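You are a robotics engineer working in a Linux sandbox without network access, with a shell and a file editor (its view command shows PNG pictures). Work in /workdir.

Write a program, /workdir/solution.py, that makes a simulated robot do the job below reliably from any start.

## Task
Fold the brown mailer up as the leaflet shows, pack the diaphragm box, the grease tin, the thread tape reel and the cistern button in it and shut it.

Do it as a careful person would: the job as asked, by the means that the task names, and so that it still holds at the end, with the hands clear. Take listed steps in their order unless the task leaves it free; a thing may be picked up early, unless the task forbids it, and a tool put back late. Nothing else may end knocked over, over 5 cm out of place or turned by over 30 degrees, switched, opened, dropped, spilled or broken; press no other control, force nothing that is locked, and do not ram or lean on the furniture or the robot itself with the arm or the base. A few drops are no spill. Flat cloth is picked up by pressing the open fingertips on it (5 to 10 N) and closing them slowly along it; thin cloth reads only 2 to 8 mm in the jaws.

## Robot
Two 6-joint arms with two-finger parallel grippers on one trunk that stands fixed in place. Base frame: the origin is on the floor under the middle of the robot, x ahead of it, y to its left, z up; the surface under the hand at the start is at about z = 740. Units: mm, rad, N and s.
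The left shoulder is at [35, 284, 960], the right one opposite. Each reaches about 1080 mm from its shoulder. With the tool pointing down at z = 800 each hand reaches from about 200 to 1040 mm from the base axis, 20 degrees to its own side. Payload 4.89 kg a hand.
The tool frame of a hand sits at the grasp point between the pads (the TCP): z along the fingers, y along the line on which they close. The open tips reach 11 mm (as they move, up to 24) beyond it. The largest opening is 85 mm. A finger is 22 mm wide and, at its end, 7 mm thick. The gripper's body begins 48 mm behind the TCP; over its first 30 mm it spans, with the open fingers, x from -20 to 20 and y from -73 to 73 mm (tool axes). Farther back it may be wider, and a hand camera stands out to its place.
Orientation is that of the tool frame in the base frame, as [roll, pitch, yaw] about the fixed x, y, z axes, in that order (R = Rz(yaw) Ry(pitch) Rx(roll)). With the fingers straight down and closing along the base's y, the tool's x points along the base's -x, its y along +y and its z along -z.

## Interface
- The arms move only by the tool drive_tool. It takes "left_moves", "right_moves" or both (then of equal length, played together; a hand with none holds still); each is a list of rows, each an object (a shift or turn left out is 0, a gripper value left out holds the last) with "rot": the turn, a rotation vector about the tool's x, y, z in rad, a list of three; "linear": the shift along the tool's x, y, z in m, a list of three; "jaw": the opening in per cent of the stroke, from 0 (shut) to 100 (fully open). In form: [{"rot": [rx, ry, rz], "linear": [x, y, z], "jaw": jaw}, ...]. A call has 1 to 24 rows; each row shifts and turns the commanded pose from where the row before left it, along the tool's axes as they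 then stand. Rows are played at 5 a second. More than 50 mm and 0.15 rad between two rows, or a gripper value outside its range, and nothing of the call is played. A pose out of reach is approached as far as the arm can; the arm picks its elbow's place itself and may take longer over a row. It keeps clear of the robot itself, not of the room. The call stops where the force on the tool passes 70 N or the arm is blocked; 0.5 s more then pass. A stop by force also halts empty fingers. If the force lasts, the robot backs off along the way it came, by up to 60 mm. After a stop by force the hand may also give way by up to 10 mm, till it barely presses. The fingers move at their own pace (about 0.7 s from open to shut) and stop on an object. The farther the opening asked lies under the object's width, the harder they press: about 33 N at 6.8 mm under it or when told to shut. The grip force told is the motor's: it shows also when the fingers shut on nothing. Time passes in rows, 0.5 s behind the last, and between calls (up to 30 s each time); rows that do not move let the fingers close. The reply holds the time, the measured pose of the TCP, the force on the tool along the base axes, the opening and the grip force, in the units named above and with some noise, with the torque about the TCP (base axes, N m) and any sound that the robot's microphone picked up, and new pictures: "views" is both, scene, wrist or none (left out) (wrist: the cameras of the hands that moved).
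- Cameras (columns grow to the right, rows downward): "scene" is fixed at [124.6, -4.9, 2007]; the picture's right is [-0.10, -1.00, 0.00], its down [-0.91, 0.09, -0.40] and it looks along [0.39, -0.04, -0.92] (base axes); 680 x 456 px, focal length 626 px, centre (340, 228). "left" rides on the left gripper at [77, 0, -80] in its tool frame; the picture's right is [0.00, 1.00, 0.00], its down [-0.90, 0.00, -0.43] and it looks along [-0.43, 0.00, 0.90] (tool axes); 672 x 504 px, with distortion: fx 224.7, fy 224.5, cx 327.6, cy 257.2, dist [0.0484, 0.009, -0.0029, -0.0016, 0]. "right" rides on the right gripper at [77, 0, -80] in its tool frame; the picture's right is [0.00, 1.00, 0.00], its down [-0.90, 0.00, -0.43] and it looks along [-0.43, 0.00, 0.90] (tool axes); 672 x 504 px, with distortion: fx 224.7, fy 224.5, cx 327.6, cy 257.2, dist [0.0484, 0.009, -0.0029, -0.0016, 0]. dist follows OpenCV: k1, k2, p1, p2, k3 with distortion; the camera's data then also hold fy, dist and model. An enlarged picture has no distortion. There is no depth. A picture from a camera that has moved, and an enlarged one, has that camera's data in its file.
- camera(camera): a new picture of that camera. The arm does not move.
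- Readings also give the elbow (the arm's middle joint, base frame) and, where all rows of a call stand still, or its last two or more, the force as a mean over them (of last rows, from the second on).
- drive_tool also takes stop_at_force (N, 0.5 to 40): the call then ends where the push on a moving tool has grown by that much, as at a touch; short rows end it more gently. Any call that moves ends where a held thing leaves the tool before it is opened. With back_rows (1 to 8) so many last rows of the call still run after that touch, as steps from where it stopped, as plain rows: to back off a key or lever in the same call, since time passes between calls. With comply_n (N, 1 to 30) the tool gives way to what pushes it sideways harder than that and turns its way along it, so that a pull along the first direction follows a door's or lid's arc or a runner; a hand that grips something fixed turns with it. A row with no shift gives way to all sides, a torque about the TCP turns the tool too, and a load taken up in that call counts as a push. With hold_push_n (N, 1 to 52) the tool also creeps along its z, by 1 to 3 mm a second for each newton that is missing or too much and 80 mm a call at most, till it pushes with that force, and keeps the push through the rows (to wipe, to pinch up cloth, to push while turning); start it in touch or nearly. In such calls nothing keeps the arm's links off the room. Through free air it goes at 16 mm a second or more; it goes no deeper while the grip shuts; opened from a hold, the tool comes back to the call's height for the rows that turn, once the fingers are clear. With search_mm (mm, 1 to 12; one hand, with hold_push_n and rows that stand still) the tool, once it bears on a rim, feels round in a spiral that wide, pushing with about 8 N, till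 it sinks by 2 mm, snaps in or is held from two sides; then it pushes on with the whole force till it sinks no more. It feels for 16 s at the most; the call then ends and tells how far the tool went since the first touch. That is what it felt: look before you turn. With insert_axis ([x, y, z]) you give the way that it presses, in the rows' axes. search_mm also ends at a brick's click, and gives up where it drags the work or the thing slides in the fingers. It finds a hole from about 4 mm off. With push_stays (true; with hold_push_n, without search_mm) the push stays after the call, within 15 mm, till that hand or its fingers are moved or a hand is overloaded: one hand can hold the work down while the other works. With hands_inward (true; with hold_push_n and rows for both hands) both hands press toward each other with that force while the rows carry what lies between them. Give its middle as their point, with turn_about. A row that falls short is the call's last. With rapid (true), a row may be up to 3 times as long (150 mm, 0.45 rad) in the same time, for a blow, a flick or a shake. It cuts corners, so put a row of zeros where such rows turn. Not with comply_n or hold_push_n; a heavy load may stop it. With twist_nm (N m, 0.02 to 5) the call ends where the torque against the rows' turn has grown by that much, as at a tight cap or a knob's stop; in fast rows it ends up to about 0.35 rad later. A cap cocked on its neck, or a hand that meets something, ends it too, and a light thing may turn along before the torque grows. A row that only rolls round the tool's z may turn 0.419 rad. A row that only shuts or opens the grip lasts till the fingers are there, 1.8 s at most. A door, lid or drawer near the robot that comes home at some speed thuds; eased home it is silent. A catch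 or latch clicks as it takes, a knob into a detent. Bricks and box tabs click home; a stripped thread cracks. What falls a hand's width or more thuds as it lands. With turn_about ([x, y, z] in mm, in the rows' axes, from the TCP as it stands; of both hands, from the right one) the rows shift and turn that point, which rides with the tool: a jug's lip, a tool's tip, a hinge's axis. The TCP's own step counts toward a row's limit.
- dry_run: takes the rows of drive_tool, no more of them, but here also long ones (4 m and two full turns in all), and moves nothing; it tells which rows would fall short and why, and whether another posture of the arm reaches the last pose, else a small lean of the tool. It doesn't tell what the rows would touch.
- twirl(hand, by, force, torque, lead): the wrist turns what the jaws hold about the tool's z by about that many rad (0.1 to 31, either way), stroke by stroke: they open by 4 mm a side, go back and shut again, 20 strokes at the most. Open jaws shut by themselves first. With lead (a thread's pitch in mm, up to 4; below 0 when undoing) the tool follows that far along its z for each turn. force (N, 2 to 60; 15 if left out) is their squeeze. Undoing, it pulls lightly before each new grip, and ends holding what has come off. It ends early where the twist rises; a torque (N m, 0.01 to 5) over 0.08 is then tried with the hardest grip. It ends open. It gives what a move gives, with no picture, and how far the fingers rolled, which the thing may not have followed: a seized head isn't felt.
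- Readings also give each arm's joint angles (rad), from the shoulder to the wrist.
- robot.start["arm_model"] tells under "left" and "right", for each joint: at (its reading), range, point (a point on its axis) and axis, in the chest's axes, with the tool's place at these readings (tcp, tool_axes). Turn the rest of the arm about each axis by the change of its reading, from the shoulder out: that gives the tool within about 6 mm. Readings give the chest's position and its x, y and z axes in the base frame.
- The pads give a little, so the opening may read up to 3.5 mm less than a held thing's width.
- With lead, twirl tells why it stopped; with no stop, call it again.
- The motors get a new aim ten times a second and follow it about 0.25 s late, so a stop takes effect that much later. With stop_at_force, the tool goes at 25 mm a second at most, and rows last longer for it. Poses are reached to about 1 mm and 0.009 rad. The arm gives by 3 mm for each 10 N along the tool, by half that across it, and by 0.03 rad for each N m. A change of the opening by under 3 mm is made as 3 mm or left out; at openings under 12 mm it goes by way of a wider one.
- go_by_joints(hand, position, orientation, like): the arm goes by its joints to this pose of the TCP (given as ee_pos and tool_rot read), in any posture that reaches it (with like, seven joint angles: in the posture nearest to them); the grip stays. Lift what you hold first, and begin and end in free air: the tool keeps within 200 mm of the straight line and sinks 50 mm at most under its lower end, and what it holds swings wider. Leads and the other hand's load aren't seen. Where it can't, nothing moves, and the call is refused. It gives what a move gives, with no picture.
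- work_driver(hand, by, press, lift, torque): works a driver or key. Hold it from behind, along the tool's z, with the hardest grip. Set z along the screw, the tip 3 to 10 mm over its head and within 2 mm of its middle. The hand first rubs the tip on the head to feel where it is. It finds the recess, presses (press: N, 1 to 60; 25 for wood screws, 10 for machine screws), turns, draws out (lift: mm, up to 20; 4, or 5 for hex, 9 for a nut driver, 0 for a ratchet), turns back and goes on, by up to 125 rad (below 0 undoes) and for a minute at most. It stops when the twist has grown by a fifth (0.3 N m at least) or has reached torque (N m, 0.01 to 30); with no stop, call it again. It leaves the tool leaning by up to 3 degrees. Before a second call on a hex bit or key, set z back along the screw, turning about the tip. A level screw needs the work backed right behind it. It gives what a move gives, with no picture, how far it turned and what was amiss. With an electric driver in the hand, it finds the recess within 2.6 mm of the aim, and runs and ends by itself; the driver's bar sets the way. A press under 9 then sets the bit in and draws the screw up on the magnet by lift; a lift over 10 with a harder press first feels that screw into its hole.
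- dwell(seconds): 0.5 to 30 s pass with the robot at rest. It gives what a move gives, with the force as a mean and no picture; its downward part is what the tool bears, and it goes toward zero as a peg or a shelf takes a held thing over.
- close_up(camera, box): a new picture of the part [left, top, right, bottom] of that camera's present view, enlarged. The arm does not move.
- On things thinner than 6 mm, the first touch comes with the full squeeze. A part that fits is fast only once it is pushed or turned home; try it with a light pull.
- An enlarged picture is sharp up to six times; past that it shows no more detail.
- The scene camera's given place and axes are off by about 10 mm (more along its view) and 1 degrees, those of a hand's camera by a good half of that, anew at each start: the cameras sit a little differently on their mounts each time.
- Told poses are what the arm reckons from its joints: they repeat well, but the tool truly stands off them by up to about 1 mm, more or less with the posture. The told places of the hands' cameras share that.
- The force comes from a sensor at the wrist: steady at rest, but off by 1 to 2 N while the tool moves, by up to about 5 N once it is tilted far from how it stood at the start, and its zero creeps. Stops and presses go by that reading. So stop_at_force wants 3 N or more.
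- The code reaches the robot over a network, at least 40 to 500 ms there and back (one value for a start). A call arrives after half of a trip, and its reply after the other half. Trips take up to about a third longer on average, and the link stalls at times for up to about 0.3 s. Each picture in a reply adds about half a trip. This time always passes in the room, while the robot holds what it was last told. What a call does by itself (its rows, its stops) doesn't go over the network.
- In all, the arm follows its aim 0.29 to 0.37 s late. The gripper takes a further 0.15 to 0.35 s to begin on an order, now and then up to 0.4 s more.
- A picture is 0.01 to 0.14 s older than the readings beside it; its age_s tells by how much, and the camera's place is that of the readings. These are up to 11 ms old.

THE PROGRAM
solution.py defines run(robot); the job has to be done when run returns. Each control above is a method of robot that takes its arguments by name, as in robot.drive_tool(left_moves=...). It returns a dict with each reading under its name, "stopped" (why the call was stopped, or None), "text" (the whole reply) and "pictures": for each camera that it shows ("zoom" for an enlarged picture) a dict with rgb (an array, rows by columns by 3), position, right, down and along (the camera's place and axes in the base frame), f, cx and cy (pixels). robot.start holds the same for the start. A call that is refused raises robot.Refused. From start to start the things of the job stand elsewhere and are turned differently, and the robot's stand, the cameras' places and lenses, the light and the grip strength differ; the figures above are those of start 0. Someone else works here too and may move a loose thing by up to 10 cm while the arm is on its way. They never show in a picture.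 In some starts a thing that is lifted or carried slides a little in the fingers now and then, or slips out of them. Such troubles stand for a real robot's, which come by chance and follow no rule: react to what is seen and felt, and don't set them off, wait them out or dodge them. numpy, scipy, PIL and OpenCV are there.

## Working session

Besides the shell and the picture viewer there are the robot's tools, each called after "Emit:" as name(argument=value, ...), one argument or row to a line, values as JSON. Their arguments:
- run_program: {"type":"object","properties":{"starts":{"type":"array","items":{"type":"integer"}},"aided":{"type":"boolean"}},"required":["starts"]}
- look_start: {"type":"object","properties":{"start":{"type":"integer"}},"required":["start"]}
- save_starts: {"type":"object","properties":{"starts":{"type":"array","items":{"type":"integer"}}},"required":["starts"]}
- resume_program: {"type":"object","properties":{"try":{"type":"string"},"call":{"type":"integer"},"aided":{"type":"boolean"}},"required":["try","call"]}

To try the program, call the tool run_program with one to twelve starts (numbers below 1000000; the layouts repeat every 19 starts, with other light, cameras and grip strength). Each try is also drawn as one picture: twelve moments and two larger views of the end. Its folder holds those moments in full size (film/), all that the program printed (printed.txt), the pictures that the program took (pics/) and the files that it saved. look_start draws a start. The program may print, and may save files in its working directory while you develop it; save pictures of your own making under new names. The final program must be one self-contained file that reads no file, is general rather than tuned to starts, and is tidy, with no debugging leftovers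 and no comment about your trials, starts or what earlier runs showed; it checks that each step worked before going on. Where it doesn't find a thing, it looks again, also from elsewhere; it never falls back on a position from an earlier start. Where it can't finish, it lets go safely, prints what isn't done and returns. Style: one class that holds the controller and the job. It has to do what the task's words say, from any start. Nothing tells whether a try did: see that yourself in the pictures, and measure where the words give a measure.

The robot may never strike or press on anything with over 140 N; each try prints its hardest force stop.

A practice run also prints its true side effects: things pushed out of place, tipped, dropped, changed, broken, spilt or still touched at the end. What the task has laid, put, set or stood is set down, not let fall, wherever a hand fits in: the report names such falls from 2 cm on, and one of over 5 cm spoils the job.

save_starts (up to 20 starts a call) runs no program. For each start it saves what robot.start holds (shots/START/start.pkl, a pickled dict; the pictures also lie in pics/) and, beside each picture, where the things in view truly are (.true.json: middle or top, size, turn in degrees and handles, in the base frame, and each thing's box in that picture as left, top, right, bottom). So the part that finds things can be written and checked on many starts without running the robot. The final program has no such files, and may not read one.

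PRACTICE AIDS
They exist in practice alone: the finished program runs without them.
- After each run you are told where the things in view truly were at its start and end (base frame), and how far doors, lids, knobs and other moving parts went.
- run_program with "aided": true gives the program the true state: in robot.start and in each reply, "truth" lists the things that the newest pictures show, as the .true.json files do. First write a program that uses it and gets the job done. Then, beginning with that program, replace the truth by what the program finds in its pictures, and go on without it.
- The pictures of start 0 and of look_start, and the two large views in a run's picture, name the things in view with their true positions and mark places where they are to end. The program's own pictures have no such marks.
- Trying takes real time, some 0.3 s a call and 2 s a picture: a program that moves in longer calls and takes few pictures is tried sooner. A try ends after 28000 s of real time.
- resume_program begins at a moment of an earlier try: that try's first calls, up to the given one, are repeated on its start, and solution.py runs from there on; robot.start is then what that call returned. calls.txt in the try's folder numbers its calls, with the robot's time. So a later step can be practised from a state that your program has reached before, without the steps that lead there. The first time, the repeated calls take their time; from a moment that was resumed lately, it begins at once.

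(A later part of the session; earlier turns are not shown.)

Emit:
run_program(
  starts=[76,77,85,87,88,90,93,94],
  aided=true,
)

```text
start 76: the program ran to its end; ended at 673 s after 370 calls; force stops 0; side effects: none; picture: runs/048_start76/film.png
truly, at the start (base frame, mm): brown mailer middle [535.0, 37.0, 741.0], turned -104.0 degrees; diaphragm box middle [437.0, 273.0, 749.0], turned 145.0 degrees; brown mailer inside top [539.0, 36.0, 743.0], turned -104.0 degrees; grease tin middle [745.0, 180.0, 749.0], turned -62.0 degrees; thread tape reel middle [576.0, -262.0, 748.0], turned -103.0 degrees; cistern button middle [686.0, -256.0, 749.0], turned -88.0 degrees; brown mailer right lid wing middle [667.0, -99.0, 741.0], turned to 0.0 degrees (shut 90.0, open 0.0); brown mailer right back ear middle [584.0, -93.0, 741.0], turned to 0.0 degrees (shut 90.0, open 0.0); brown mailer right inner wall middle [493.0, -130.0, 741.0], turned to 0.0 degrees (shut 90.0, open 0.0); brown mailer right wall top middle [500.0, -104.0, 741.0], turned to 0.0 degrees (shut 90.0, open 0.0); brown mailer right outer wall middle [506.0, -77.0, 741.0], turned to 0.0 degrees (shut 90.0, open 0.0); brown mailer left inner wall middle [576.0, 203.0, 741.0], turned to 0.0 degrees (shut 90.0, open 0.0); brown mailer left back ear middle [639.0, 129.0, 741.0], turned to 0.0 degrees (shut 90.0, open 0.0); brown mailer left wall top middle [570.0, 177.0, 741.0], turned to 0.0 degrees (shut 90.0, open 0.0); brown mailer lid middle [689.0, -2.0, 741.0], turned to -0.0 degrees (shut 90.0, open 0.0); brown mailer left outer wall middle [563.0, 151.0, 741.0], turned to 0.0 degrees (shut 90.0, open 0.0)
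truly, at the end (base frame, mm): brown mailer middle [464.0, 49.0, 741.0], turned -91.0 degrees; brown mailer right wall top middle [462.0, -41.0, 789.0], turned to 90.9 degrees (shut 90.0, open 0.0); brown mailer left wall top middle [466.0, 139.0, 789.0], turned to 91.2 degrees (shut 90.0, open 0.0); brown mailer right outer wall middle [462.0, -44.0, 766.0], turned to 89.4 degrees (shut 90.0, open 0.0); brown mailer right lid wing middle [461.0, -32.0, 770.0], turned to 93.5 degrees (shut 90.0, open 0.0); brown mailer left outer wall middle [466.0, 143.0, 766.0], turned to 89.4 degrees (shut 90.0, open 0.0); brown mailer right inner wall middle [462.0, -37.0, 766.0], turned to 88.2 degrees (shut 90.0, open 0.0); brown mailer left inner wall middle [466.0, 136.0, 766.0], turned to 87.9 degrees (shut 90.0, open 0.0); brown mailer left lid wing middle [465.0, 127.0, 771.0], turned to 103.0 degrees (shut 90.0, open 0.0); brown mailer lid middle [465.0, 49.0, 788.0], turned to 90.7 degrees (shut 90.0, open 0.0); brown mailer tuck flap middle [410.0, 50.0, 765.0], turned to 88.8 degrees (shut 90.0, open 0.0); brown mailer front wall middle [407.0, 51.0, 765.0], turned to 89.1 degrees (shut 90.0, open 0.0); brown mailer back wall middle [520.0, 48.0, 766.0], turned to 91.3 degrees (shut 90.0, open 0.0)
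truly, parts that move: brown mailer right lid wing turns from 90 (shut) to 0 (open) degrees: 0 at the start, -35.6 to 172 on the way, 93.5 at the end; brown mailer right back ear turns from 90 (shut) to 0 (open) degrees: 0 at the start, -76 to 160.4 on the way, 89.5 at the end; brown mailer right inner wall turns from 90 (shut) to 0 (open) degrees: 0 at the start, 0 to 110.6 on the way, 88.2 at the end; brown mailer right wall top turns from 90 (shut) to 0 (open) degrees: 0 at the start, 0 to 97.6 on the way, 90.9 at the end; brown mailer right outer wall turns from 90 (shut) to 0 (open) degrees: 0 at the start, 0 to 90.6 on the way, 89.4 at the end; brown mailer left inner wall turns from 90 (shut) to 0 (open) degrees: 0 at the start, 0 to 110.7 on the way, 87.9 at the end; brown mailer left back ear turns from 90 (shut) to 0 (open) degrees: 0 at the start, -76 to 156.9 on the way, 89.5 at the end; brown mailer left wall top turns from 90 (shut) to 0 (open) degrees: 0 at the start, -0.7 to 98.3 on the way, 91.2 at the end
Turning the left ears in: out of reach
Drawing the left hand back: out of reach
Drawing the left hand back: out of reach
The mailer is folded, packed and shut.

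start 77: the program ran to its end; ended at 1084 s after 479 calls; force stops 0; side effects: none; picture: runs/048_start77/film.png
truly, at the start (base frame, mm): brown mailer middle [685.0, -229.0, 741.0], turned -106.0 degrees; diaphragm box middle [701.0, 196.0, 749.0], turned 27.0 degrees; brown mailer inside top [689.0, -230.0, 743.0], turned -106.0 degrees; grease tin middle [916.0, -53.0, 749.0], turned -158.0 degrees; thread tape reel middle [690.0, -480.0, 748.0], turned -83.0 degrees; cistern button middle [772.0, -492.0, 749.0], turned 54.0 degrees; brown mailer left front ear middle [640.0, -97.0, 741.0], turned to -0.0 degrees (shut 90.0, open 0.0); brown mailer left inner wall middle [731.0, -63.0, 741.0], turned to 0.0 degrees (shut 90.0, open 0.0); brown mailer left wall top middle [724.0, -89.0, 741.0], turned to 0.0 degrees (shut 90.0, open 0.0); brown mailer left outer wall middle [717.0, -116.0, 741.0], turned to -0.0 degrees (shut 90.0, open 0.0); brown mailer right inner wall middle [638.0, -394.0, 741.0], turned to 0.0 degrees (shut 90.0, open 0.0); brown mailer right front ear middle [578.0, -317.0, 741.0], turned to -0.0 degrees (shut 90.0, open 0.0); brown mailer left back ear middle [792.0, -140.0, 741.0], turned to 0.0 degrees (shut 90.0, open 0.0); brown mailer front wall middle [608.0, -207.0, 741.0], turned to 0.0 degrees (shut 90.0, open 0.0); brown mailer right wall top middle [646.0, -368.0, 741.0], turned to 0.0 degrees (shut 90.0, open 0.0); brown mailer right outer wall middle [653.0, -342.0, 741.0], turned to -0.0 degrees (shut 90.0, open 0.0)
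truly, at the end (base frame, mm): brown mailer middle [645.0, 26.0, 741.0], turned -93.0 degrees; brown mailer left wall top middle [650.0, 116.0, 790.0], turned to 89.9 degrees (shut 90.0, open 0.0); brown mailer right wall top middle [640.0, -64.0, 789.0], turned to 91.0 degrees (shut 90.0, open 0.0); brown mailer left outer wall middle [650.0, 119.0, 766.0], turned to 89.4 degrees (shut 90.0, open 0.0); brown mailer right outer wall middle [640.0, -68.0, 766.0], turned to 89.4 degrees (shut 90.0, open 0.0); brown mailer left inner wall middle [650.0, 112.0, 766.0], turned to 89.2 degrees (shut 90.0, open 0.0); brown mailer right lid wing middle [641.0, -55.0, 770.0], turned to 95.7 degrees (shut 90.0, open 0.0); brown mailer right inner wall middle [641.0, -61.0, 766.0], turned to 88.1 degrees (shut 90.0, open 0.0); brown mailer left lid wing middle [649.0, 104.0, 771.0], turned to 103.2 degrees (shut 90.0, open 0.0); brown mailer lid middle [646.0, 26.0, 787.0], turned to 91.2 degrees (shut 90.0, open 0.0); brown mailer front wall middle [589.0, 29.0, 765.0], turned to 89.4 degrees (shut 90.0, open 0.0); brown mailer tuck flap middle [592.0, 28.0, 765.0], turned to 88.2 degrees (shut 90.0, open 0.0); brown mailer back wall middle [701.0, 23.0, 766.0], turned to 90.8 degrees (shut 90.0, open 0.0)
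truly, parts that move: brown mailer left front ear turns from 90 (shut) to 0 (open) degrees: -0 at the start, -78.2 to 159.7 on the way, 89.5 at the end; brown mailer left inner wall turns from 90 (shut) to 0 (open) degrees: 0 at the start, 0 to 110.1 on the way, 89.2 at the end; brown mailer left wall top turns from 90 (shut) to 0 (open) degrees: 0 at the start, -0.4 to 98.1 on the way, 89.9 at the end; brown mailer left outer wall turns from 90 (shut) to 0 (open) degrees: -0 at the start, -0 to 90.6 on the way, 89.4 at the end; brown mailer right inner wall turns from 90 (shut) to 0 (open) degrees: 0 at the start, 0 to 109 on the way, 88.1 at the end; brown mailer right front ear turns from 90 (shut) to 0 (open) degrees: -0 at the start, -78.2 to 162.5 on the way, 89.5 at the end; brown mailer left back ear turns from 90 (shut) to 0 (open) degrees: 0 at the start, -77.6 to 158.8 on the way, 89.5 at the end; brown mailer front wall turns from 90 (shut) to 0 (open) degrees: 0 at the start, -3 to 160.6 on the way, 89.4 at the end
Packing the diaphragm box: stopped in row 4 (left hand): the held thing left the tool; the commanded pose is now the measured one
The mailer is folded, packed and shut.

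start 85: the program ran to its end; ended at 738 s after 385 calls; force stops 0; side effects: none; picture: runs/048_start85/film.png
truly, at the start (base frame, mm): brown mailer middle [571.0, 46.0, 741.0], turned -69.0 degrees; diaphragm box middle [614.0, 321.0, 749.0], turned -30.0 degrees; brown mailer inside top [574.0, 48.0, 743.0], turned -69.0 degrees; grease tin middle [705.0, 270.0, 749.0], turned 15.0 degrees; thread tape reel middle [571.0, -238.0, 748.0], turned -128.0 degrees; cistern button middle [740.0, -180.0, 749.0], turned 111.0 degrees; brown mailer right inner wall middle [632.0, -114.0, 741.0], turned to 0.0 degrees (shut 90.0, open 0.0); brown mailer right wall top middle [622.0, -89.0, 741.0], turned to 0.0 degrees (shut 90.0, open 0.0); brown mailer right front ear middle [537.0, -89.0, 741.0], turned to -0.0 degrees (shut 90.0, open 0.0); brown mailer left back ear middle [604.0, 181.0, 741.0], turned to 0.0 degrees (shut 90.0, open 0.0); brown mailer left inner wall middle [509.0, 207.0, 741.0], turned to 0.0 degrees (shut 90.0, open 0.0); brown mailer left wall top middle [519.0, 182.0, 741.0], turned to 0.0 degrees (shut 90.0, open 0.0); brown mailer right outer wall middle [613.0, -64.0, 741.0], turned to 0.0 degrees (shut 90.0, open 0.0); brown mailer left outer wall middle [529.0, 156.0, 741.0], turned to 0.0 degrees (shut 90.0, open 0.0); brown mailer left lid wing middle [686.0, 196.0, 741.0], turned to 0.0 degrees (shut 90.0, open 0.0); brown mailer right back ear middle [685.0, -32.0, 741.0], turned to 0.0 degrees (shut 90.0, open 0.0)
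truly, at the end (base frame, mm): brown mailer middle [512.0, 44.0, 741.0], turned -91.0 degrees; brown mailer left wall top middle [513.0, 135.0, 789.0], turned to 91.1 degrees (shut 90.0, open 0.0); brown mailer right wall top middle [511.0, -46.0, 789.0], turned to 91.0 degrees (shut 90.0, open 0.0); brown mailer left outer wall middle [513.0, 138.0, 766.0], turned to 89.4 degrees (shut 90.0, open 0.0); brown mailer right outer wall middle [510.0, -49.0, 766.0], turned to 89.4 degrees (shut 90.0, open 0.0); brown mailer left lid wing middle [511.0, 122.0, 772.0], turned to 103.3 degrees (shut 90.0, open 0.0); brown mailer right lid wing middle [509.0, -34.0, 772.0], turned to 101.2 degrees (shut 90.0, open 0.0); brown mailer left inner wall middle [513.0, 131.0, 766.0], turned to 88.1 degrees (shut 90.0, open 0.0); brown mailer right inner wall middle [511.0, -42.0, 766.0], turned to 88.2 degrees (shut 90.0, open 0.0); brown mailer lid middle [512.0, 44.0, 789.0], turned to 89.2 degrees (shut 90.0, open 0.0); brown mailer tuck flap middle [458.0, 45.0, 768.0], turned to 90.3 degrees (shut 90.0, open 0.0); brown mailer front wall middle [455.0, 45.0, 765.0], turned to 89.0 degrees (shut 90.0, open 0.0); brown mailer back wall middle [567.0, 44.0, 766.0], turned to 91.4 degrees (shut 90.0, open 0.0)
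truly, parts that move: brown mailer right inner wall turns from 90 (shut) to 0 (open) degrees: 0 at the start, 0 to 109.4 on the way, 88.2 at the end; brown mailer right wall top turns from 90 (shut) to 0 (open) degrees: 0 at the start, 0 to 97.8 on the way, 91 at the end; brown mailer right front ear turns from 90 (shut) to 0 (open) degrees: -0 at the start, -78.9 to 159.7 on the way, 89.5 at the end; brown mailer left back ear turns from 90 (shut) to 0 (open) degrees: 0 at the start, -77.1 to 157.6 on the way, 89.5 at the end; brown mailer left inner wall turns from 90 (shut) to 0 (open) degrees: 0 at the start, 0 to 109.9 on the way, 88.1 at the end; brown mailer left wall top turns from 90 (shut) to 0 (open) degrees: 0 at the start, -0.5 to 97.9 on the way, 91.1 at the end; brown mailer right outer wall turns from 90 (shut) to 0 (open) degrees: 0 at the start, -0.1 to 90.6 on the way, 89.4 at the end; brown mailer left outer wall turns from 90 (shut) to 0 (open) degrees: 0 at the start, 0 to 90.6 on the way, 89.4 at the end
The mailer is folded, packed and shut.

start 87: the program ran to its end; ended at 729 s after 371 calls; force stops 0; side effects: none; picture: runs/048_start87/film.png
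truly, at the start (base frame, mm): brown mailer middle [612.0, 57.0, 741.0], turned -90.0 degrees; diaphragm box middle [563.0, 340.0, 749.0], turned -45.0 degrees; brown mailer inside top [616.0, 57.0, 743.0], turned -90.0 degrees; grease tin middle [613.0, 461.0, 749.0], turned 11.0 degrees; thread tape reel middle [578.0, -212.0, 748.0], turned -37.0 degrees; cistern button middle [480.0, -148.0, 749.0], turned 33.0 degrees; brown mailer right inner wall middle [611.0, -114.0, 741.0], turned to 0.0 degrees (shut 90.0, open 0.0); brown mailer right wall top middle [611.0, -88.0, 741.0], turned to 0.0 degrees (shut 90.0, open 0.0); brown mailer right front ear middle [532.0, -57.0, 741.0], turned to -0.0 degrees (shut 90.0, open 0.0); brown mailer right outer wall middle [611.0, -60.0, 741.0], turned to -0.0 degrees (shut 90.0, open 0.0); brown mailer right back ear middle [691.0, -57.0, 741.0], turned to 0.0 degrees (shut 90.0, open 0.0); brown mailer front wall middle [532.0, 58.0, 741.0], turned to 0.0 degrees (shut 90.0, open 0.0); brown mailer left inner wall middle [612.0, 229.0, 741.0], turned to 0.0 degrees (shut 90.0, open 0.0); brown mailer right lid wing middle [773.0, -42.0, 741.0], turned to 0.0 degrees (shut 90.0, open 0.0); brown mailer left wall top middle [612.0, 202.0, 741.0], turned to 0.0 degrees (shut 90.0, open 0.0); brown mailer back wall middle [692.0, 57.0, 741.0], turned to -0.0 degrees (shut 90.0, open 0.0)
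truly, at the end (base frame, mm): brown mailer middle [535.0, 47.0, 741.0], turned -93.0 degrees; brown mailer inside top [539.0, 47.0, 743.0], turned -93.0 degrees; brown mailer right wall top middle [529.0, -43.0, 789.0], turned to 90.9 degrees (shut 90.0, open 0.0); brown mailer left wall top middle [540.0, 137.0, 789.0], turned to 91.0 degrees (shut 90.0, open 0.0); brown mailer right outer wall middle [529.0, -47.0, 766.0], turned to 89.4 degrees (shut 90.0, open 0.0); brown mailer right lid wing middle [529.0, -34.0, 771.0], turned to 94.5 degrees (shut 90.0, open 0.0); brown mailer left outer wall middle [540.0, 140.0, 766.0], turned to 89.4 degrees (shut 90.0, open 0.0); brown mailer right inner wall middle [530.0, -39.0, 766.0], turned to 88.3 degrees (shut 90.0, open 0.0); brown mailer left lid wing middle [538.0, 125.0, 772.0], turned to 103.1 degrees (shut 90.0, open 0.0); brown mailer left inner wall middle [540.0, 133.0, 766.0], turned to 88.2 degrees (shut 90.0, open 0.0); brown mailer lid middle [535.0, 47.0, 789.0], turned to 89.5 degrees (shut 90.0, open 0.0); brown mailer tuck flap middle [481.0, 50.0, 767.0], turned to 90.0 degrees (shut 90.0, open 0.0); brown mailer front wall middle [478.0, 50.0, 765.0], turned to 89.0 degrees (shut 90.0, open 0.0); brown mailer back wall middle [590.0, 44.0, 766.0], turned to 91.5 degrees (shut 90.0, open 0.0)
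truly, parts that move: brown mailer right inner wall turns from 90 (shut) to 0 (open) degrees: 0 at the start, 0 to 108.9 on the way, 88.3 at the end; brown mailer right wall top turns from 90 (shut) to 0 (open) degrees: 0 at the start, 0 to 97.9 on the way, 90.9 at the end; brown mailer right front ear turns from 90 (shut) to 0 (open) degrees: -0 at the start, -78.9 to 161.3 on the way, 89.5 at the end; brown mailer right outer wall turns from 90 (shut) to 0 (open) degrees: -0 at the start, -0 to 90.6 on the way, 89.4 at the end; brown mailer right back ear turns from 90 (shut) to 0 (open) degrees: 0 at the start, -78 to 158.9 on the way, 89.5 at the end; brown mailer front wall turns from 90 (shut) to 0 (open) degrees: 0 at the start, -2.8 to 161.3 on the way, 89 at the end; brown mailer left inner wall turns from 90 (shut) to 0 (open) degrees: 0 at the start, 0 to 109.1 on the way, 88.2 at the end; brown mailer right lid wing turns from 90 (shut) to 0 (open) degrees: 0 at the start, -35.6 to 172 on the way, 94.5 at the end
The mailer is folded, packed and shut.

start 88: the program ran to its end; ended at 745 s after 348 calls; force stops 0; side effects: none; picture: runs/048_start88/film.png
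truly, at the start (base frame, mm): brown mailer middle [625.0, 6.0, 741.0], turned -133.0 degrees; diaphragm box middle [695.0, 236.0, 749.0], turned -75.0 degrees; brown mailer inside top [628.0, 3.0, 743.0], turned -133.0 degrees; grease tin middle [573.0, 292.0, 749.0], turned 169.0 degrees; thread tape reel middle [582.0, -243.0, 748.0], turned 117.0 degrees; cistern button middle [707.0, -316.0, 749.0], turned -132.0 degrees; brown mailer left front ear middle [645.0, 144.0, 741.0], turned to -0.0 degrees (shut 90.0, open 0.0); brown mailer right inner wall middle [508.0, -120.0, 741.0], turned to 0.0 degrees (shut 90.0, open 0.0); brown mailer front wall middle [566.0, 60.0, 741.0], turned to 0.0 degrees (shut 90.0, open 0.0); brown mailer right wall top middle [527.0, -100.0, 741.0], turned to 0.0 degrees (shut 90.0, open 0.0); brown mailer right back ear middle [605.0, -132.0, 741.0], turned to 0.0 degrees (shut 90.0, open 0.0); brown mailer right outer wall middle [545.0, -80.0, 741.0], turned to -0.0 degrees (shut 90.0, open 0.0); brown mailer right lid wing middle [676.0, -177.0, 741.0], turned to 0.0 degrees (shut 90.0, open 0.0); brown mailer left outer wall middle [705.0, 92.0, 741.0], turned to -0.0 degrees (shut 90.0, open 0.0); brown mailer right front ear middle [489.0, -24.0, 741.0], turned to -0.0 degrees (shut 90.0, open 0.0); brown mailer left wall top middle [724.0, 112.0, 741.0], turned to 0.0 degrees (shut 90.0, open 0.0)
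truly, at the end (base frame, mm): brown mailer middle [496.0, 78.0, 741.0], turned -90.0 degrees; diaphragm box middle [515.0, 74.0, 752.0], turned -1.0 degrees; brown mailer inside top [500.0, 78.0, 743.0], turned -90.0 degrees; grease tin middle [514.0, 76.0, 771.0], turned 169.0 degrees; thread tape reel middle [521.0, 8.0, 769.0], turned -178.0 degrees; cistern button middle [707.0, -316.0, 749.0], turned -132.0 degrees; brown mailer left lid wing middle [554.0, 178.0, 846.0], turned to -11.9 degrees (shut 90.0, open 0.0); brown mailer tuck flap middle [551.0, 79.0, 920.0], turned to -0.0 degrees (shut 90.0, open 0.0); brown mailer left wall top middle [495.0, 169.0, 789.0], turned to 91.0 degrees (shut 90.0, open 0.0); brown mailer left outer wall middle [495.0, 172.0, 766.0], turned to 89.4 degrees (shut 90.0, open 0.0); brown mailer lid middle [551.0, 79.0, 844.0], turned to -0.3 degrees (shut 90.0, open 0.0); leaflet middle [973.0, -103.0, 873.0], turned -88.0 degrees
truly, parts that move: brown mailer left front ear turns from 90 (shut) to 0 (open) degrees: -0 at the start, -78.9 to 161.4 on the way, 89.5 at the end; brown mailer right inner wall turns from 90 (shut) to 0 (open) degrees: 0 at the start, 0 to 109.4 on the way, 85.2 at the end; brown mailer front wall turns from 90 (shut) to 0 (open) degrees: 0 at the start, -2.8 to 161.4 on the way, 90.1 at the end; brown mailer right wall top turns from 90 (shut) to 0 (open) degrees: 0 at the start, 0 to 97.6 on the way, 93.9 at the end; brown mailer right back ear turns from 90 (shut) to 0 (open) degrees: 0 at the start, -78 to 157.2 on the way, 89.5 at the end; brown mailer right outer wall turns from 90 (shut) to 0 (open) degrees: -0 at the start, -0.1 to 90.6 on the way, 89.4 at the end; brown mailer right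 lid wing turns from 90 (shut) to 0 (open) degrees: 0 at the start, -35.4 to 14.3 on the way, -12.8 at the end; brown mailer left outer wall turns from 90 (shut) to 0 (open) degrees: -0 at the start, -0 to 90.6 on the way, 89.4 at the end
Packing the thread tape reel: stopped in row 3 (right hand): the held thing left the tool; the commanded pose is now the measured one
Stopped: the thread tape reel was not found. Not done: pack the thread tape reel; pack the cistern button; fold the wings and the flap; shut the lid

start 90: the program ran to its end; ended at 851 s after 450 calls; force stops 0; side effects: none; picture: runs/048_start90/film.png
truly, at the start (base frame, mm): brown mailer middle [536.0, 13.0, 741.0], turned -83.0 degrees; diaphragm box middle [611.0, 294.0, 749.0], turned 132.0 degrees; brown mailer inside top [540.0, 13.0, 743.0], turned -83.0 degrees; grease tin middle [477.0, 226.0, 749.0], turned 18.0 degrees; thread tape reel middle [580.0, -389.0, 748.0], turned -153.0 degrees; cistern button middle [706.0, -204.0, 749.0], turned 130.0 degrees; brown mailer right inner wall middle [556.0, -158.0, 741.0], turned to 0.0 degrees (shut 90.0, open 0.0); brown mailer right back ear middle [628.0, -92.0, 741.0], turned to 0.0 degrees (shut 90.0, open 0.0); brown mailer right wall top middle [553.0, -131.0, 741.0], turned to 0.0 degrees (shut 90.0, open 0.0); brown mailer right lid wing middle [708.0, -67.0, 741.0], turned to 0.0 degrees (shut 90.0, open 0.0); brown mailer right outer wall middle [550.0, -104.0, 741.0], turned to 0.0 degrees (shut 90.0, open 0.0); brown mailer left lid wing middle [685.0, 130.0, 741.0], turned to 0.0 degrees (shut 90.0, open 0.0); brown mailer left back ear middle [602.0, 135.0, 741.0], turned to 0.0 degrees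 (shut 90.0, open 0.0); brown mailer left inner wall middle [517.0, 183.0, 741.0], turned to 0.0 degrees (shut 90.0, open 0.0); brown mailer left wall top middle [520.0, 156.0, 741.0], turned to 0.0 degrees (shut 90.0, open 0.0); brown mailer right front ear middle [471.0, -110.0, 741.0], turned to -0.0 degrees (shut 90.0, open 0.0)
truly, at the end (base frame, mm): brown mailer middle [508.0, 57.0, 741.0], turned -89.0 degrees; brown mailer inside top [512.0, 57.0, 743.0], turned -89.0 degrees; brown mailer right wall top middle [509.0, -34.0, 789.0], turned to 90.7 degrees (shut 90.0, open 0.0); brown mailer left wall top middle [507.0, 147.0, 790.0], turned to 90.3 degrees (shut 90.0, open 0.0); brown mailer right outer wall middle [509.0, -37.0, 766.0], turned to 89.4 degrees (shut 90.0, open 0.0); brown mailer left outer wall middle [507.0, 150.0, 766.0], turned to 89.4 degrees (shut 90.0, open 0.0); brown mailer right lid wing middle [507.0, -24.0, 772.0], turned to 95.1 degrees (shut 90.0, open 0.0); brown mailer right inner wall middle [509.0, -30.0, 766.0], turned to 88.5 degrees (shut 90.0, open 0.0); brown mailer left lid wing middle [506.0, 135.0, 772.0], turned to 103.1 degrees (shut 90.0, open 0.0); brown mailer left inner wall middle [507.0, 143.0, 766.0], turned to 88.9 degrees (shut 90.0, open 0.0); brown mailer lid middle [508.0, 57.0, 789.0], turned to 88.9 degrees (shut 90.0, open 0.0); brown mailer tuck flap middle [454.0, 56.0, 768.0], turned to 90.6 degrees (shut 90.0, open 0.0); brown mailer front wall middle [451.0, 56.0, 765.0], turned to 89.0 degrees (shut 90.0, open 0.0); brown mailer back wall middle [564.0, 57.0, 766.0], turned to 91.5 degrees (shut 90.0, open 0.0)
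truly, parts that move: brown mailer right inner wall turns from 90 (shut) to 0 (open) degrees: 0 at the start, 0 to 109.1 on the way, 88.5 at the end; brown mailer right back ear turns from 90 (shut) to 0 (open) degrees: 0 at the start, -76.8 to 158.2 on the way, 89.5 at the end; brown mailer right wall top turns from 90 (shut) to 0 (open) degrees: 0 at the start, 0 to 97.4 on the way, 90.7 at the end; brown mailer right lid wing turns from 90 (shut) to 0 (open) degrees: 0 at the start, -35.8 to 172 on the way, 95.1 at the end; brown mailer right outer wall turns from 90 (shut) to 0 (open) degrees: 0 at the start, 0 to 90.6 on the way, 89.4 at the end; brown mailer left lid wing turns from 90 (shut) to 0 (open) degrees: 0 at the start, -35.4 to 172 on the way, 103.1 at the end; brown mailer left back ear turns from 90 (shut) to 0 (open) degrees: 0 at the start, -76.8 to 155.7 on the way, 89.5 at the end; brown mailer left inner wall turns from 90 (shut) to 0 (open) degrees: 0 at the start, 0 to 111.3 on the way, 88.9 at the end
The mailer is folded, packed and shut.

start 93: the program ran to its end; ended at 601 s after 311 calls; force stops 0; side effects: none; picture: runs/048_start93/film.png
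truly, at the start (base frame, mm): brown mailer middle [605.0, -138.0, 741.0], turned -128.0 degrees; diaphragm box middle [795.0, 137.0, 749.0], turned -149.0 degrees; brown mailer inside top [609.0, -141.0, 743.0], turned -128.0 degrees; grease tin middle [545.0, 195.0, 749.0], turned -157.0 degrees; thread tape reel middle [525.0, -441.0, 748.0], turned -56.0 degrees; cistern button middle [636.0, -421.0, 749.0], turned -61.0 degrees; brown mailer right back ear middle [597.0, -277.0, 741.0], turned to 0.0 degrees (shut 90.0, open 0.0); brown mailer right inner wall middle [500.0, -274.0, 741.0], turned to 0.0 degrees (shut 90.0, open 0.0); brown mailer right lid wing middle [671.0, -316.0, 741.0], turned to 0.0 degrees (shut 90.0, open 0.0); brown mailer right wall top middle [516.0, -253.0, 741.0], turned to 0.0 degrees (shut 90.0, open 0.0); brown mailer right outer wall middle [533.0, -231.0, 741.0], turned to -0.0 degrees (shut 90.0, open 0.0); brown mailer right front ear middle [473.0, -180.0, 741.0], turned to -0.0 degrees (shut 90.0, open 0.0); brown mailer lid middle [731.0, -236.0, 741.0], turned to -0.0 degrees (shut 90.0, open 0.0); brown mailer left front ear middle [613.0, 1.0, 741.0], turned to -0.0 degrees (shut 90.0, open 0.0); brown mailer back wall middle [669.0, -188.0, 741.0], turned to -0.0 degrees (shut 90.0, open 0.0); brown mailer tuck flap middle [790.0, -283.0, 741.0], turned to 0.0 degrees (shut 90.0, open 0.0)
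truly, at the end (base frame, mm): brown mailer middle [437.0, 53.0, 741.0], turned -92.0 degrees; diaphragm box middle [708.0, 340.0, 749.0], turned -179.0 degrees; brown mailer inside top [441.0, 53.0, 743.0], turned -92.0 degrees; grease tin middle [519.0, 350.0, 749.0], turned -142.0 degrees; thread tape reel middle [525.0, -441.0, 748.0], turned -56.0 degrees; cistern button middle [636.0, -421.0, 749.0], turned -61.0 degrees; brown mailer right lid wing middle [502.0, -47.0, 846.0], turned to -13.0 degrees (shut 90.0, open 0.0); brown mailer left lid wing middle [503.0, 151.0, 846.0], turned to 0.1 degrees (shut 90.0, open 0.0); brown mailer right wall top middle [434.0, -68.0, 783.0], turned to 51.0 degrees (shut 90.0, open 0.0); brown mailer right inner wall middle [434.0, -44.0, 789.0], turned to 69.7 degrees (shut 90.0, open 0.0); brown mailer right outer wall middle [434.0, -55.0, 761.0], turned to 52.4 degrees (shut 90.0, open 0.0); brown mailer left inner wall middle [442.0, 225.0, 742.0], turned to 0.3 degrees (shut 90.0, open 0.0); brown mailer left front ear middle [407.0, 144.0, 764.0], turned to 89.0 degrees (shut 90.0, open 0.0); brown mailer left wall top middle [441.0, 198.0, 742.0], turned to -0.4 degrees (shut 90.0, open 0.0); brown mailer right front ear middle [403.0, -36.0, 764.0], turned to 89.2 degrees (shut 90.0, open 0.0); brown mailer right back ear middle [468.0, -39.0, 766.0], turned to 87.1 degrees (shut 90.0, open 0.0)
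truly, parts that move: brown mailer right back ear turns from 90 (shut) to 0 (open) degrees: 0 at the start, -77.5 to 155.9 on the way, 87.1 at the end; brown mailer right inner wall turns from 90 (shut) to 0 (open) degrees: 0 at the start, 0 to 118.9 on the way, 69.7 at the end; brown mailer right lid wing turns from 90 (shut) to 0 (open) degrees: 0 at the start, -35.8 to 14.2 on the way, -13 at the end; brown mailer right wall top turns from 90 (shut) to 0 (open) degrees: 0 at the start, 0 to 97.8 on the way, 51 at the end; brown mailer right outer wall turns from 90 (shut) to 0 (open) degrees: -0 at the start, -0 to 90.6 on the way, 52.4 at the end; brown mailer right front ear turns from 90 (shut) to 0 (open) degrees: -0 at the start, -78.3 to 164.2 on the way, 89.2 at the end; brown mailer lid turns from 90 (shut) to 0 (open) degrees: -0 at the start, -1.3 to 5.9 on the way, -0.4 at the end; brown mailer left front ear turns from 90 (shut) to 0 (open) degrees: -0 at the start, -78.3 to 158.7 on the way, 89 at the end
Stopped: Rolling the right side did not work. Not done: roll the side walls over; pack the diaphragm box; pack the grease tin; pack the thread tape reel; pack the cistern button; fold the wings and the flap; shut the lid

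start 94: the program ran to its end; ended at 723 s after 359 calls; force stops 0; side effects: none; picture: runs/048_start94/film.png
truly, at the start (base frame, mm): brown mailer middle [656.0, 37.0, 741.0], turned -76.0 degrees; diaphragm box middle [865.0, 408.0, 749.0], turned -35.0 degrees; brown mailer inside top [660.0, 38.0, 743.0], turned -76.0 degrees; grease tin middle [636.0, 511.0, 749.0], turned -24.0 degrees; thread tape reel middle [636.0, -249.0, 748.0], turned 114.0 degrees; cistern button middle [795.0, -183.0, 749.0], turned -34.0 degrees; brown mailer left inner wall middle [615.0, 204.0, 741.0], turned to 0.0 degrees (shut 90.0, open 0.0); brown mailer left wall top middle [621.0, 177.0, 741.0], turned to 0.0 degrees (shut 90.0, open 0.0); brown mailer right inner wall middle [696.0, -130.0, 741.0], turned to 0.0 degrees (shut 90.0, open 0.0); brown mailer left back ear middle [706.0, 167.0, 741.0], turned to 0.0 degrees (shut 90.0, open 0.0); brown mailer right wall top middle [690.0, -104.0, 741.0], turned to 0.0 degrees (shut 90.0, open 0.0); brown mailer left outer wall middle [628.0, 151.0, 741.0], turned to -0.0 degrees (shut 90.0, open 0.0); brown mailer right front ear middle [606.0, -93.0, 741.0], turned to -0.0 degrees (shut 90.0, open 0.0); brown mailer right outer wall middle [684.0, -77.0, 741.0], turned to -0.0 degrees (shut 90.0, open 0.0); brown mailer left lid wing middle [789.0, 171.0, 741.0], turned to 0.0 degrees (shut 90.0, open 0.0); brown mailer left front ear middle [552.0, 129.0, 741.0], turned to -0.0 degrees (shut 90.0, open 0.0)
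truly, at the end (base frame, mm): brown mailer right wall top middle [614.0, -41.0, 789.0], turned to 90.7 degrees (shut 90.0, open 0.0); brown mailer left wall top middle [615.0, 139.0, 789.0], turned to 91.0 degrees (shut 90.0, open 0.0); brown mailer right outer wall middle [614.0, -45.0, 766.0], turned to 89.4 degrees (shut 90.0, open 0.0); brown mailer left outer wall middle [615.0, 142.0, 766.0], turned to 89.4 degrees (shut 90.0, open 0.0); brown mailer right lid wing middle [613.0, -32.0, 772.0], turned to 94.9 degrees (shut 90.0, open 0.0); brown mailer right inner wall middle [614.0, -38.0, 766.0], turned to 88.5 degrees (shut 90.0, open 0.0); brown mailer left lid wing middle [614.0, 127.0, 772.0], turned to 103.2 degrees (shut 90.0, open 0.0); brown mailer left inner wall middle [615.0, 135.0, 766.0], turned to 88.1 degrees (shut 90.0, open 0.0); brown mailer lid middle [615.0, 49.0, 789.0], turned to 88.9 degrees (shut 90.0, open 0.0); brown mailer tuck flap middle [561.0, 49.0, 768.0], turned to 90.6 degrees (shut 90.0, open 0.0); brown mailer front wall middle [558.0, 49.0, 765.0], turned to 89.0 degrees (shut 90.0, open 0.0); brown mailer back wall middle [671.0, 48.0, 766.0], turned to 91.5 degrees (shut 90.0, open 0.0)
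truly, parts that move: brown mailer left inner wall turns from 90 (shut) to 0 (open) degrees: 0 at the start, 0 to 109.8 on the way, 88.1 at the end; brown mailer left wall top turns from 90 (shut) to 0 (open) degrees: 0 at the start, -0.6 to 98.1 on the way, 91 at the end; brown mailer right inner wall turns from 90 (shut) to 0 (open) degrees: 0 at the start, 0 to 109.7 on the way, 88.5 at the end; brown mailer left back ear turns from 90 (shut) to 0 (open) degrees: 0 at the start, -77.3 to 157.6 on the way, 89.5 at the end; brown mailer right wall top turns from 90 (shut) to 0 (open) degrees: 0 at the start, -0.1 to 97.5 on the way, 90.7 at the end; brown mailer left outer wall turns from 90 (shut) to 0 (open) degrees: -0 at the start, -0.1 to 90.5 on the way, 89.4 at the end; brown mailer right front ear turns from 90 (shut) to 0 (open) degrees: -0 at the start, -77.7 to 162.7 on the way, 89.5 at the end; brown mailer right outer wall turns from 90 (shut) to 0 (open) degrees: -0 at the start, -0 to 90.6 on the way, 89.4 at the end
The mailer is folded, packed and shut.
```

```bash
cd /workdir
cd runs; echo == 93; awk '/slide_tray 16/{f=1} f{print}' 048_start93/log.txt | grep -v "press l" | cut -c1-175; grep -E "observe" 048_start93/log.txt | sed -n '5,12p' | cut -c1-170
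```

```text
== 93
328 slide_tray 16
346   observe L18 q=0.99 (-42,14.5,0.0) err -0.6,0.0,0.0 front=91 back=87 LFE=90 LBE=90/89 RFE=90 RBE=90/88 RWn=-13/-13
346 roll_side 1 0
361 [lifted] (-41,14,741) 0 0 BW=87 FW=90 LBE=89 LFE=90 RBE=91 RFE=93 RIW=12 RLWn=-13 ROW=91 RWT=48 | 2,-5,35 6,1,3
377 [seated] (-40,14,741) 1 0 BW=87 FW=90 LBE=89 LFE=89 RFE=90 RIW=109 RLWn=-13 ROW=90 RWT=70 | -2,-5,35 1,0,-0
384     press r 32 31N z=38.1 clicks 0
396   observe L19 q=0.98 (-41,15.3,0.5) err -0.9,-0.2,-0.5 front=91 back=87 LFE=90 LBE=90/89 RFE=90 RBE=90/88 RWn=-13/-13 RW=52/52 RT=43/53 RL=63/64
396 roll_side 1 1
418 [wing] (-41,16,741) 1 0 BW=86 FW=90 LBE=89 LFE=89 RFE=89 | 2,-5,33 3,0,2
422 [lifted] (-41,16,741) 1 0 BW=86 FW=90 LBE=89 LFE=89 RBE=88 RFE=89 RIW=64 RLWn=-13 ROW=82 RWT=56 | 3,-4,33 4,-1,2
438 [seated] (-41,16,741) 1 0 BW=85 FW=90 LBE=89 LFE=89 RBE=90 RFE=90 RIW=109 ROW=90 RWT=70 | -2,-5,34 1,1,0
445     press r 32 31N z=38.8 clicks 0
450     press r 42 39N z=35.9 clicks 0
455     press r 42 41N z=35.0 clicks 0
468   observe L20 q=0.98 (-42,16.9,1.0) err -1.4,0.4,-0.0 front=91 back=86 LFE=90 LBE=90/89 RFE=90 RBE=90/87 RWn=-12/-13 RW=52/52 RT=44/53 RL=63/65
468 roll_side 1 2
491 [wing] (-42,18,741) 2 0 BW=87 FW=90 LBE=89 LFE=89 RFE=89 | -0,-3,33 1,1,1
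494 [lifted] (-42,18,741) 2 0 BW=87 FW=90 LBE=89 LFE=89 RBE=89 RFE=89 RIW=63 RLWn=-12 ROW=82 RWT=56 | 0,-3,34 4,1,4
513    TEXT heard: click, click
519 [seated] (-51,16,741) -2 0 BW=88 FW=90 LBE=89 LFE=89 RBE=88 RFE=89 RIW=70 RLWn=-12 ROW=52 RWT=50 | 1,-8,36 1,1,-0
526     press r 32 30N z=37.0 clicks 2
538   observe L21 q=0.98 (-54,16.5,-1.9) err -1.5,-0.0,0.1 front=91 back=89 LFE=90 LBE=90/89 RFE=90 RBE=90/88 RWn=-12/-12 RW=52 RT=45/46 RL=63/71
538 roll_side 1 3
561 [wing] (-53,18,741) -2 0 BW=86 FW=90 LBE=89 LFE=89 RFE=93 | 1,-3,35 2,1,1
565 [lifted] (-53,18,741) -2 0 BW=86 FW=90 LBE=89 LFE=89 RBE=88 RFE=93 RIW=70 RLWn=-13 ROW=82 RWT=51 | 1,-3,35 3,0,3
583 [seated] (-53,18,741) -2 0 BW=86 FW=90 LBE=89 LFE=89 RBE=90 RFE=90 RIW=105 ROW=90 RWT=70 | -1,-6,34 1,0,-1
590     press r 32 32N z=39.2 clicks 2
600   observe L22 q=0.99 (-55,18.0,-1.6) err -1.5,0.5,0.4 front=91 back=87 LFE=90 LBE=90/89 RFE=90 RBE=90/87 RWn=-12/-13 RW=52/52 RT=45/51 RL=63/70
600 WITHDRAW
250   observe L15 q=1.00 (-42,59.5,0.4) err -1.4,-0.0,0.4 front=96 back=87 LFE=-45 LBE=-43/-43 RFE=-45 RBE=-42/-43 RWn=-13/-13
289   observe L16 q=1.00 (-42,59.9,0.3) err -0.9,0.4,0.3 front=90 back=87 LFE=-45 LBE=-43/-43 RFE=90 RBE=90/88 RWn=-13/-13
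328   observe L17 q=1.00 (-42,60.0,0.3) err -1.2,0.5,0.3 front=89 back=87 LFE=90 LBE=90/89 RFE=90 RBE=90/88 RWn=-13/-13
346   observe L18 q=0.99 (-42,14.5,0.0) err -0.6,0.0,0.0 front=91 back=87 LFE=90 LBE=90/89 RFE=90 RBE=90/88 RWn=-13/-13
396   observe L19 q=0.98 (-41,15.3,0.5) err -0.9,-0.2,-0.5 front=91 back=87 LFE=90 LBE=90/89 RFE=90 RBE=90/88 RWn=-13/-13 RW=52/52 RT=43/53 RL=63/64
468   observe L20 q=0.98 (-42,16.9,1.0) err -1.4,0.4,-0.0 front=91 back=86 LFE=90 LBE=90/89 RFE=90 RBE=90/87 RWn=-12/-13 RW=52/52 RT=44/53 RL=63/65
538   observe L21 q=0.98 (-54,16.5,-1.9) err -1.5,-0.0,0.1 front=91 back=89 LFE=90 LBE=90/89 RFE=90 RBE=90/88 RWn=-12/-12 RW=52 RT=45/46 RL=63/71
600   observe L22 q=0.99 (-55,18.0,-1.6) err -1.5,0.5,0.4 front=91 back=87 LFE=90 LBE=90/89 RFE=90 RBE=90/87 RWn=-12/-13 RW=52/52 RT=45/51 RL=63/70
```

```bash
cd /workdir/runs; for s in 88 85 87 90 94; do echo == $s; awk '/ASKEW/{f=1} f{print} /crease_lid/{if(f)exit}' 048_start$s/log.txt | grep -E "ASKEW|spot|draw_to|press|stow|ERROR|find|down" | head -22 | cut -c1-95; done
```

```text
== 88
596 ASKEW diaphragm box (10, 20)
605     down diap [-0.9 -0.8  1. ]
615     spot diap L28 0.90 [-32 108   3] err [-1. -0.  0.] 
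615 draw_to_slot diaphragm box
622     press r 9 9N z=20.2 clicks 2
635     spot diap L30 0.90 [-71  94   3] err [-1. -1.  0.] 
635 stow grease tin
641     spot grea L31 0.93 [-360  150    0] err [-1. -1.  0.] 
660     down grea [-0.1 -0.4  1.1]
670     spot grea L33 0.89 [-73  94  22] err [-1. -0.  0.] 
670 stow thread tape reel
673     spot thre L34 0.94 [289 159   0] err [-1.  2.  0.] 
689 ERROR in stow stopped in row 3 (right hand): the held thing left the tool; the commanded po
716     spot thre L37 0.25 NOT SEEN err None tilt 90
716 find thread tape reel
744 ERROR in find the thread tape reel was not found
== 85
566 ASKEW thread tape reel (46, -20)
573     down thre [-0.3 -0.2  5.6]
581     spot thre L33 0.86 [-1 69  3] err [0. 2. 0.] 
581 draw_to_slot thread tape reel
587     press r 9 -0N z=17.0 clicks 2
597     spot thre L35 0.90 [-15  90   3] err [-0.  1.  0.] 
597 stow cistern button
601     spot cist L36 0.91 [238 290   0] err [-1.  2.  0.] 
618     down cist [-0.9 -0.3  1.3]
626     spot cist L38 0.86 [-18  92  20] err [0. 1. 0.] 
== 87
500 ASKEW diaphragm box (-50, -22)
507     down diap [-1.3 -1.5  5.4]
515     spot diap L24 0.83 [-111   69    3] err [0. 0. 0.] 
515 draw_to_slot diaphragm box
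522     press l 9 10N z=20.4 clicks 2
533     spot diap L26 0.60 [-94  94   3] err [-0.  1.  0.] 
533 stow grease tin
537     spot grea L27 0.93 [-460  193    0] err [ 1. -1.  0.] 
556     down grea [ 0.3 -0.5  0.5]
564     spot grea L29 0.93 [-95  93  22] err [-1. -1.  0.] 
564 stow thread tape reel
567     spot thre L30 0.92 [239 159   0] err [-1. -0.  0.] 
586     down thre [ 0.9 -1.   1.6]
594     spot thre L32 0.81 [-24  94   3] err [0. 1. 0.] 
594 stow cistern button
596     spot cist L33 0.86 [278  68   0] err [-1. -0.  0.] 
614     down cist [-0.5 -0.4  1.4]
623     spot cist L35 0.80 [-26  93  20] err [-0.  0.  0.] 
== 90
612 ASKEW grease tin (45, -22)
619     down grea [-0.1 -2.   5.6]
627     spot grea L32 0.94 [-20  69   3] err [-1.  0.  0.] 
627 stow grease tin
630     spot grea L33 0.81 [-20  69   3] err [-1.  0.  0.] 
638     spot grea L34 0.81 [-20  69   3] err [-1.  1.  0.] 
645     spot grea L35 0.83 [-20  69   3] err [-1.  1.  0.] 
652     spot grea L36 0.81 [-20  69   3] err [-1.  1.  0.] 
659     spot grea L37 0.82 [-20  69   3] err [-1.  1.  0.] 
675     down grea [ 0.5 -0.2  3.4]
683     spot grea L39 0.89 [-86  93  22] err [-1.  1.  0.] 
683 stow thread tape reel
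687     spot thre L40 0.93 [388 162   0] err [-1.  2.  0.] 
706     down thre [-0.1 -0.8  1.8]
714     spot thre L42 0.86 [-18  93   3] err [-2. -0.  0.] 
714 stow cistern button
718     spot cist L43 0.92 [239 290   0] err [-2.  2.  0.] 
737     down cist [ 0.3 -0.8  2.1]
745     spot cist L45 0.80 [-18  95  20] err [-2.  1.  0.] 
== 94
585 ASKEW cistern button (44, -10)
593     down cist [ 0.2 -0.6  1.4]
601     spot cist L31 0.86 [-6 80 20] err [-2.  1.  0.] 
601 draw_to_slot cistern button
605     press r 9 8N z=37.8 clicks 2
616     spot cist L33 0.80 [-15  94  20] err [-1.  2.  0.] 
```

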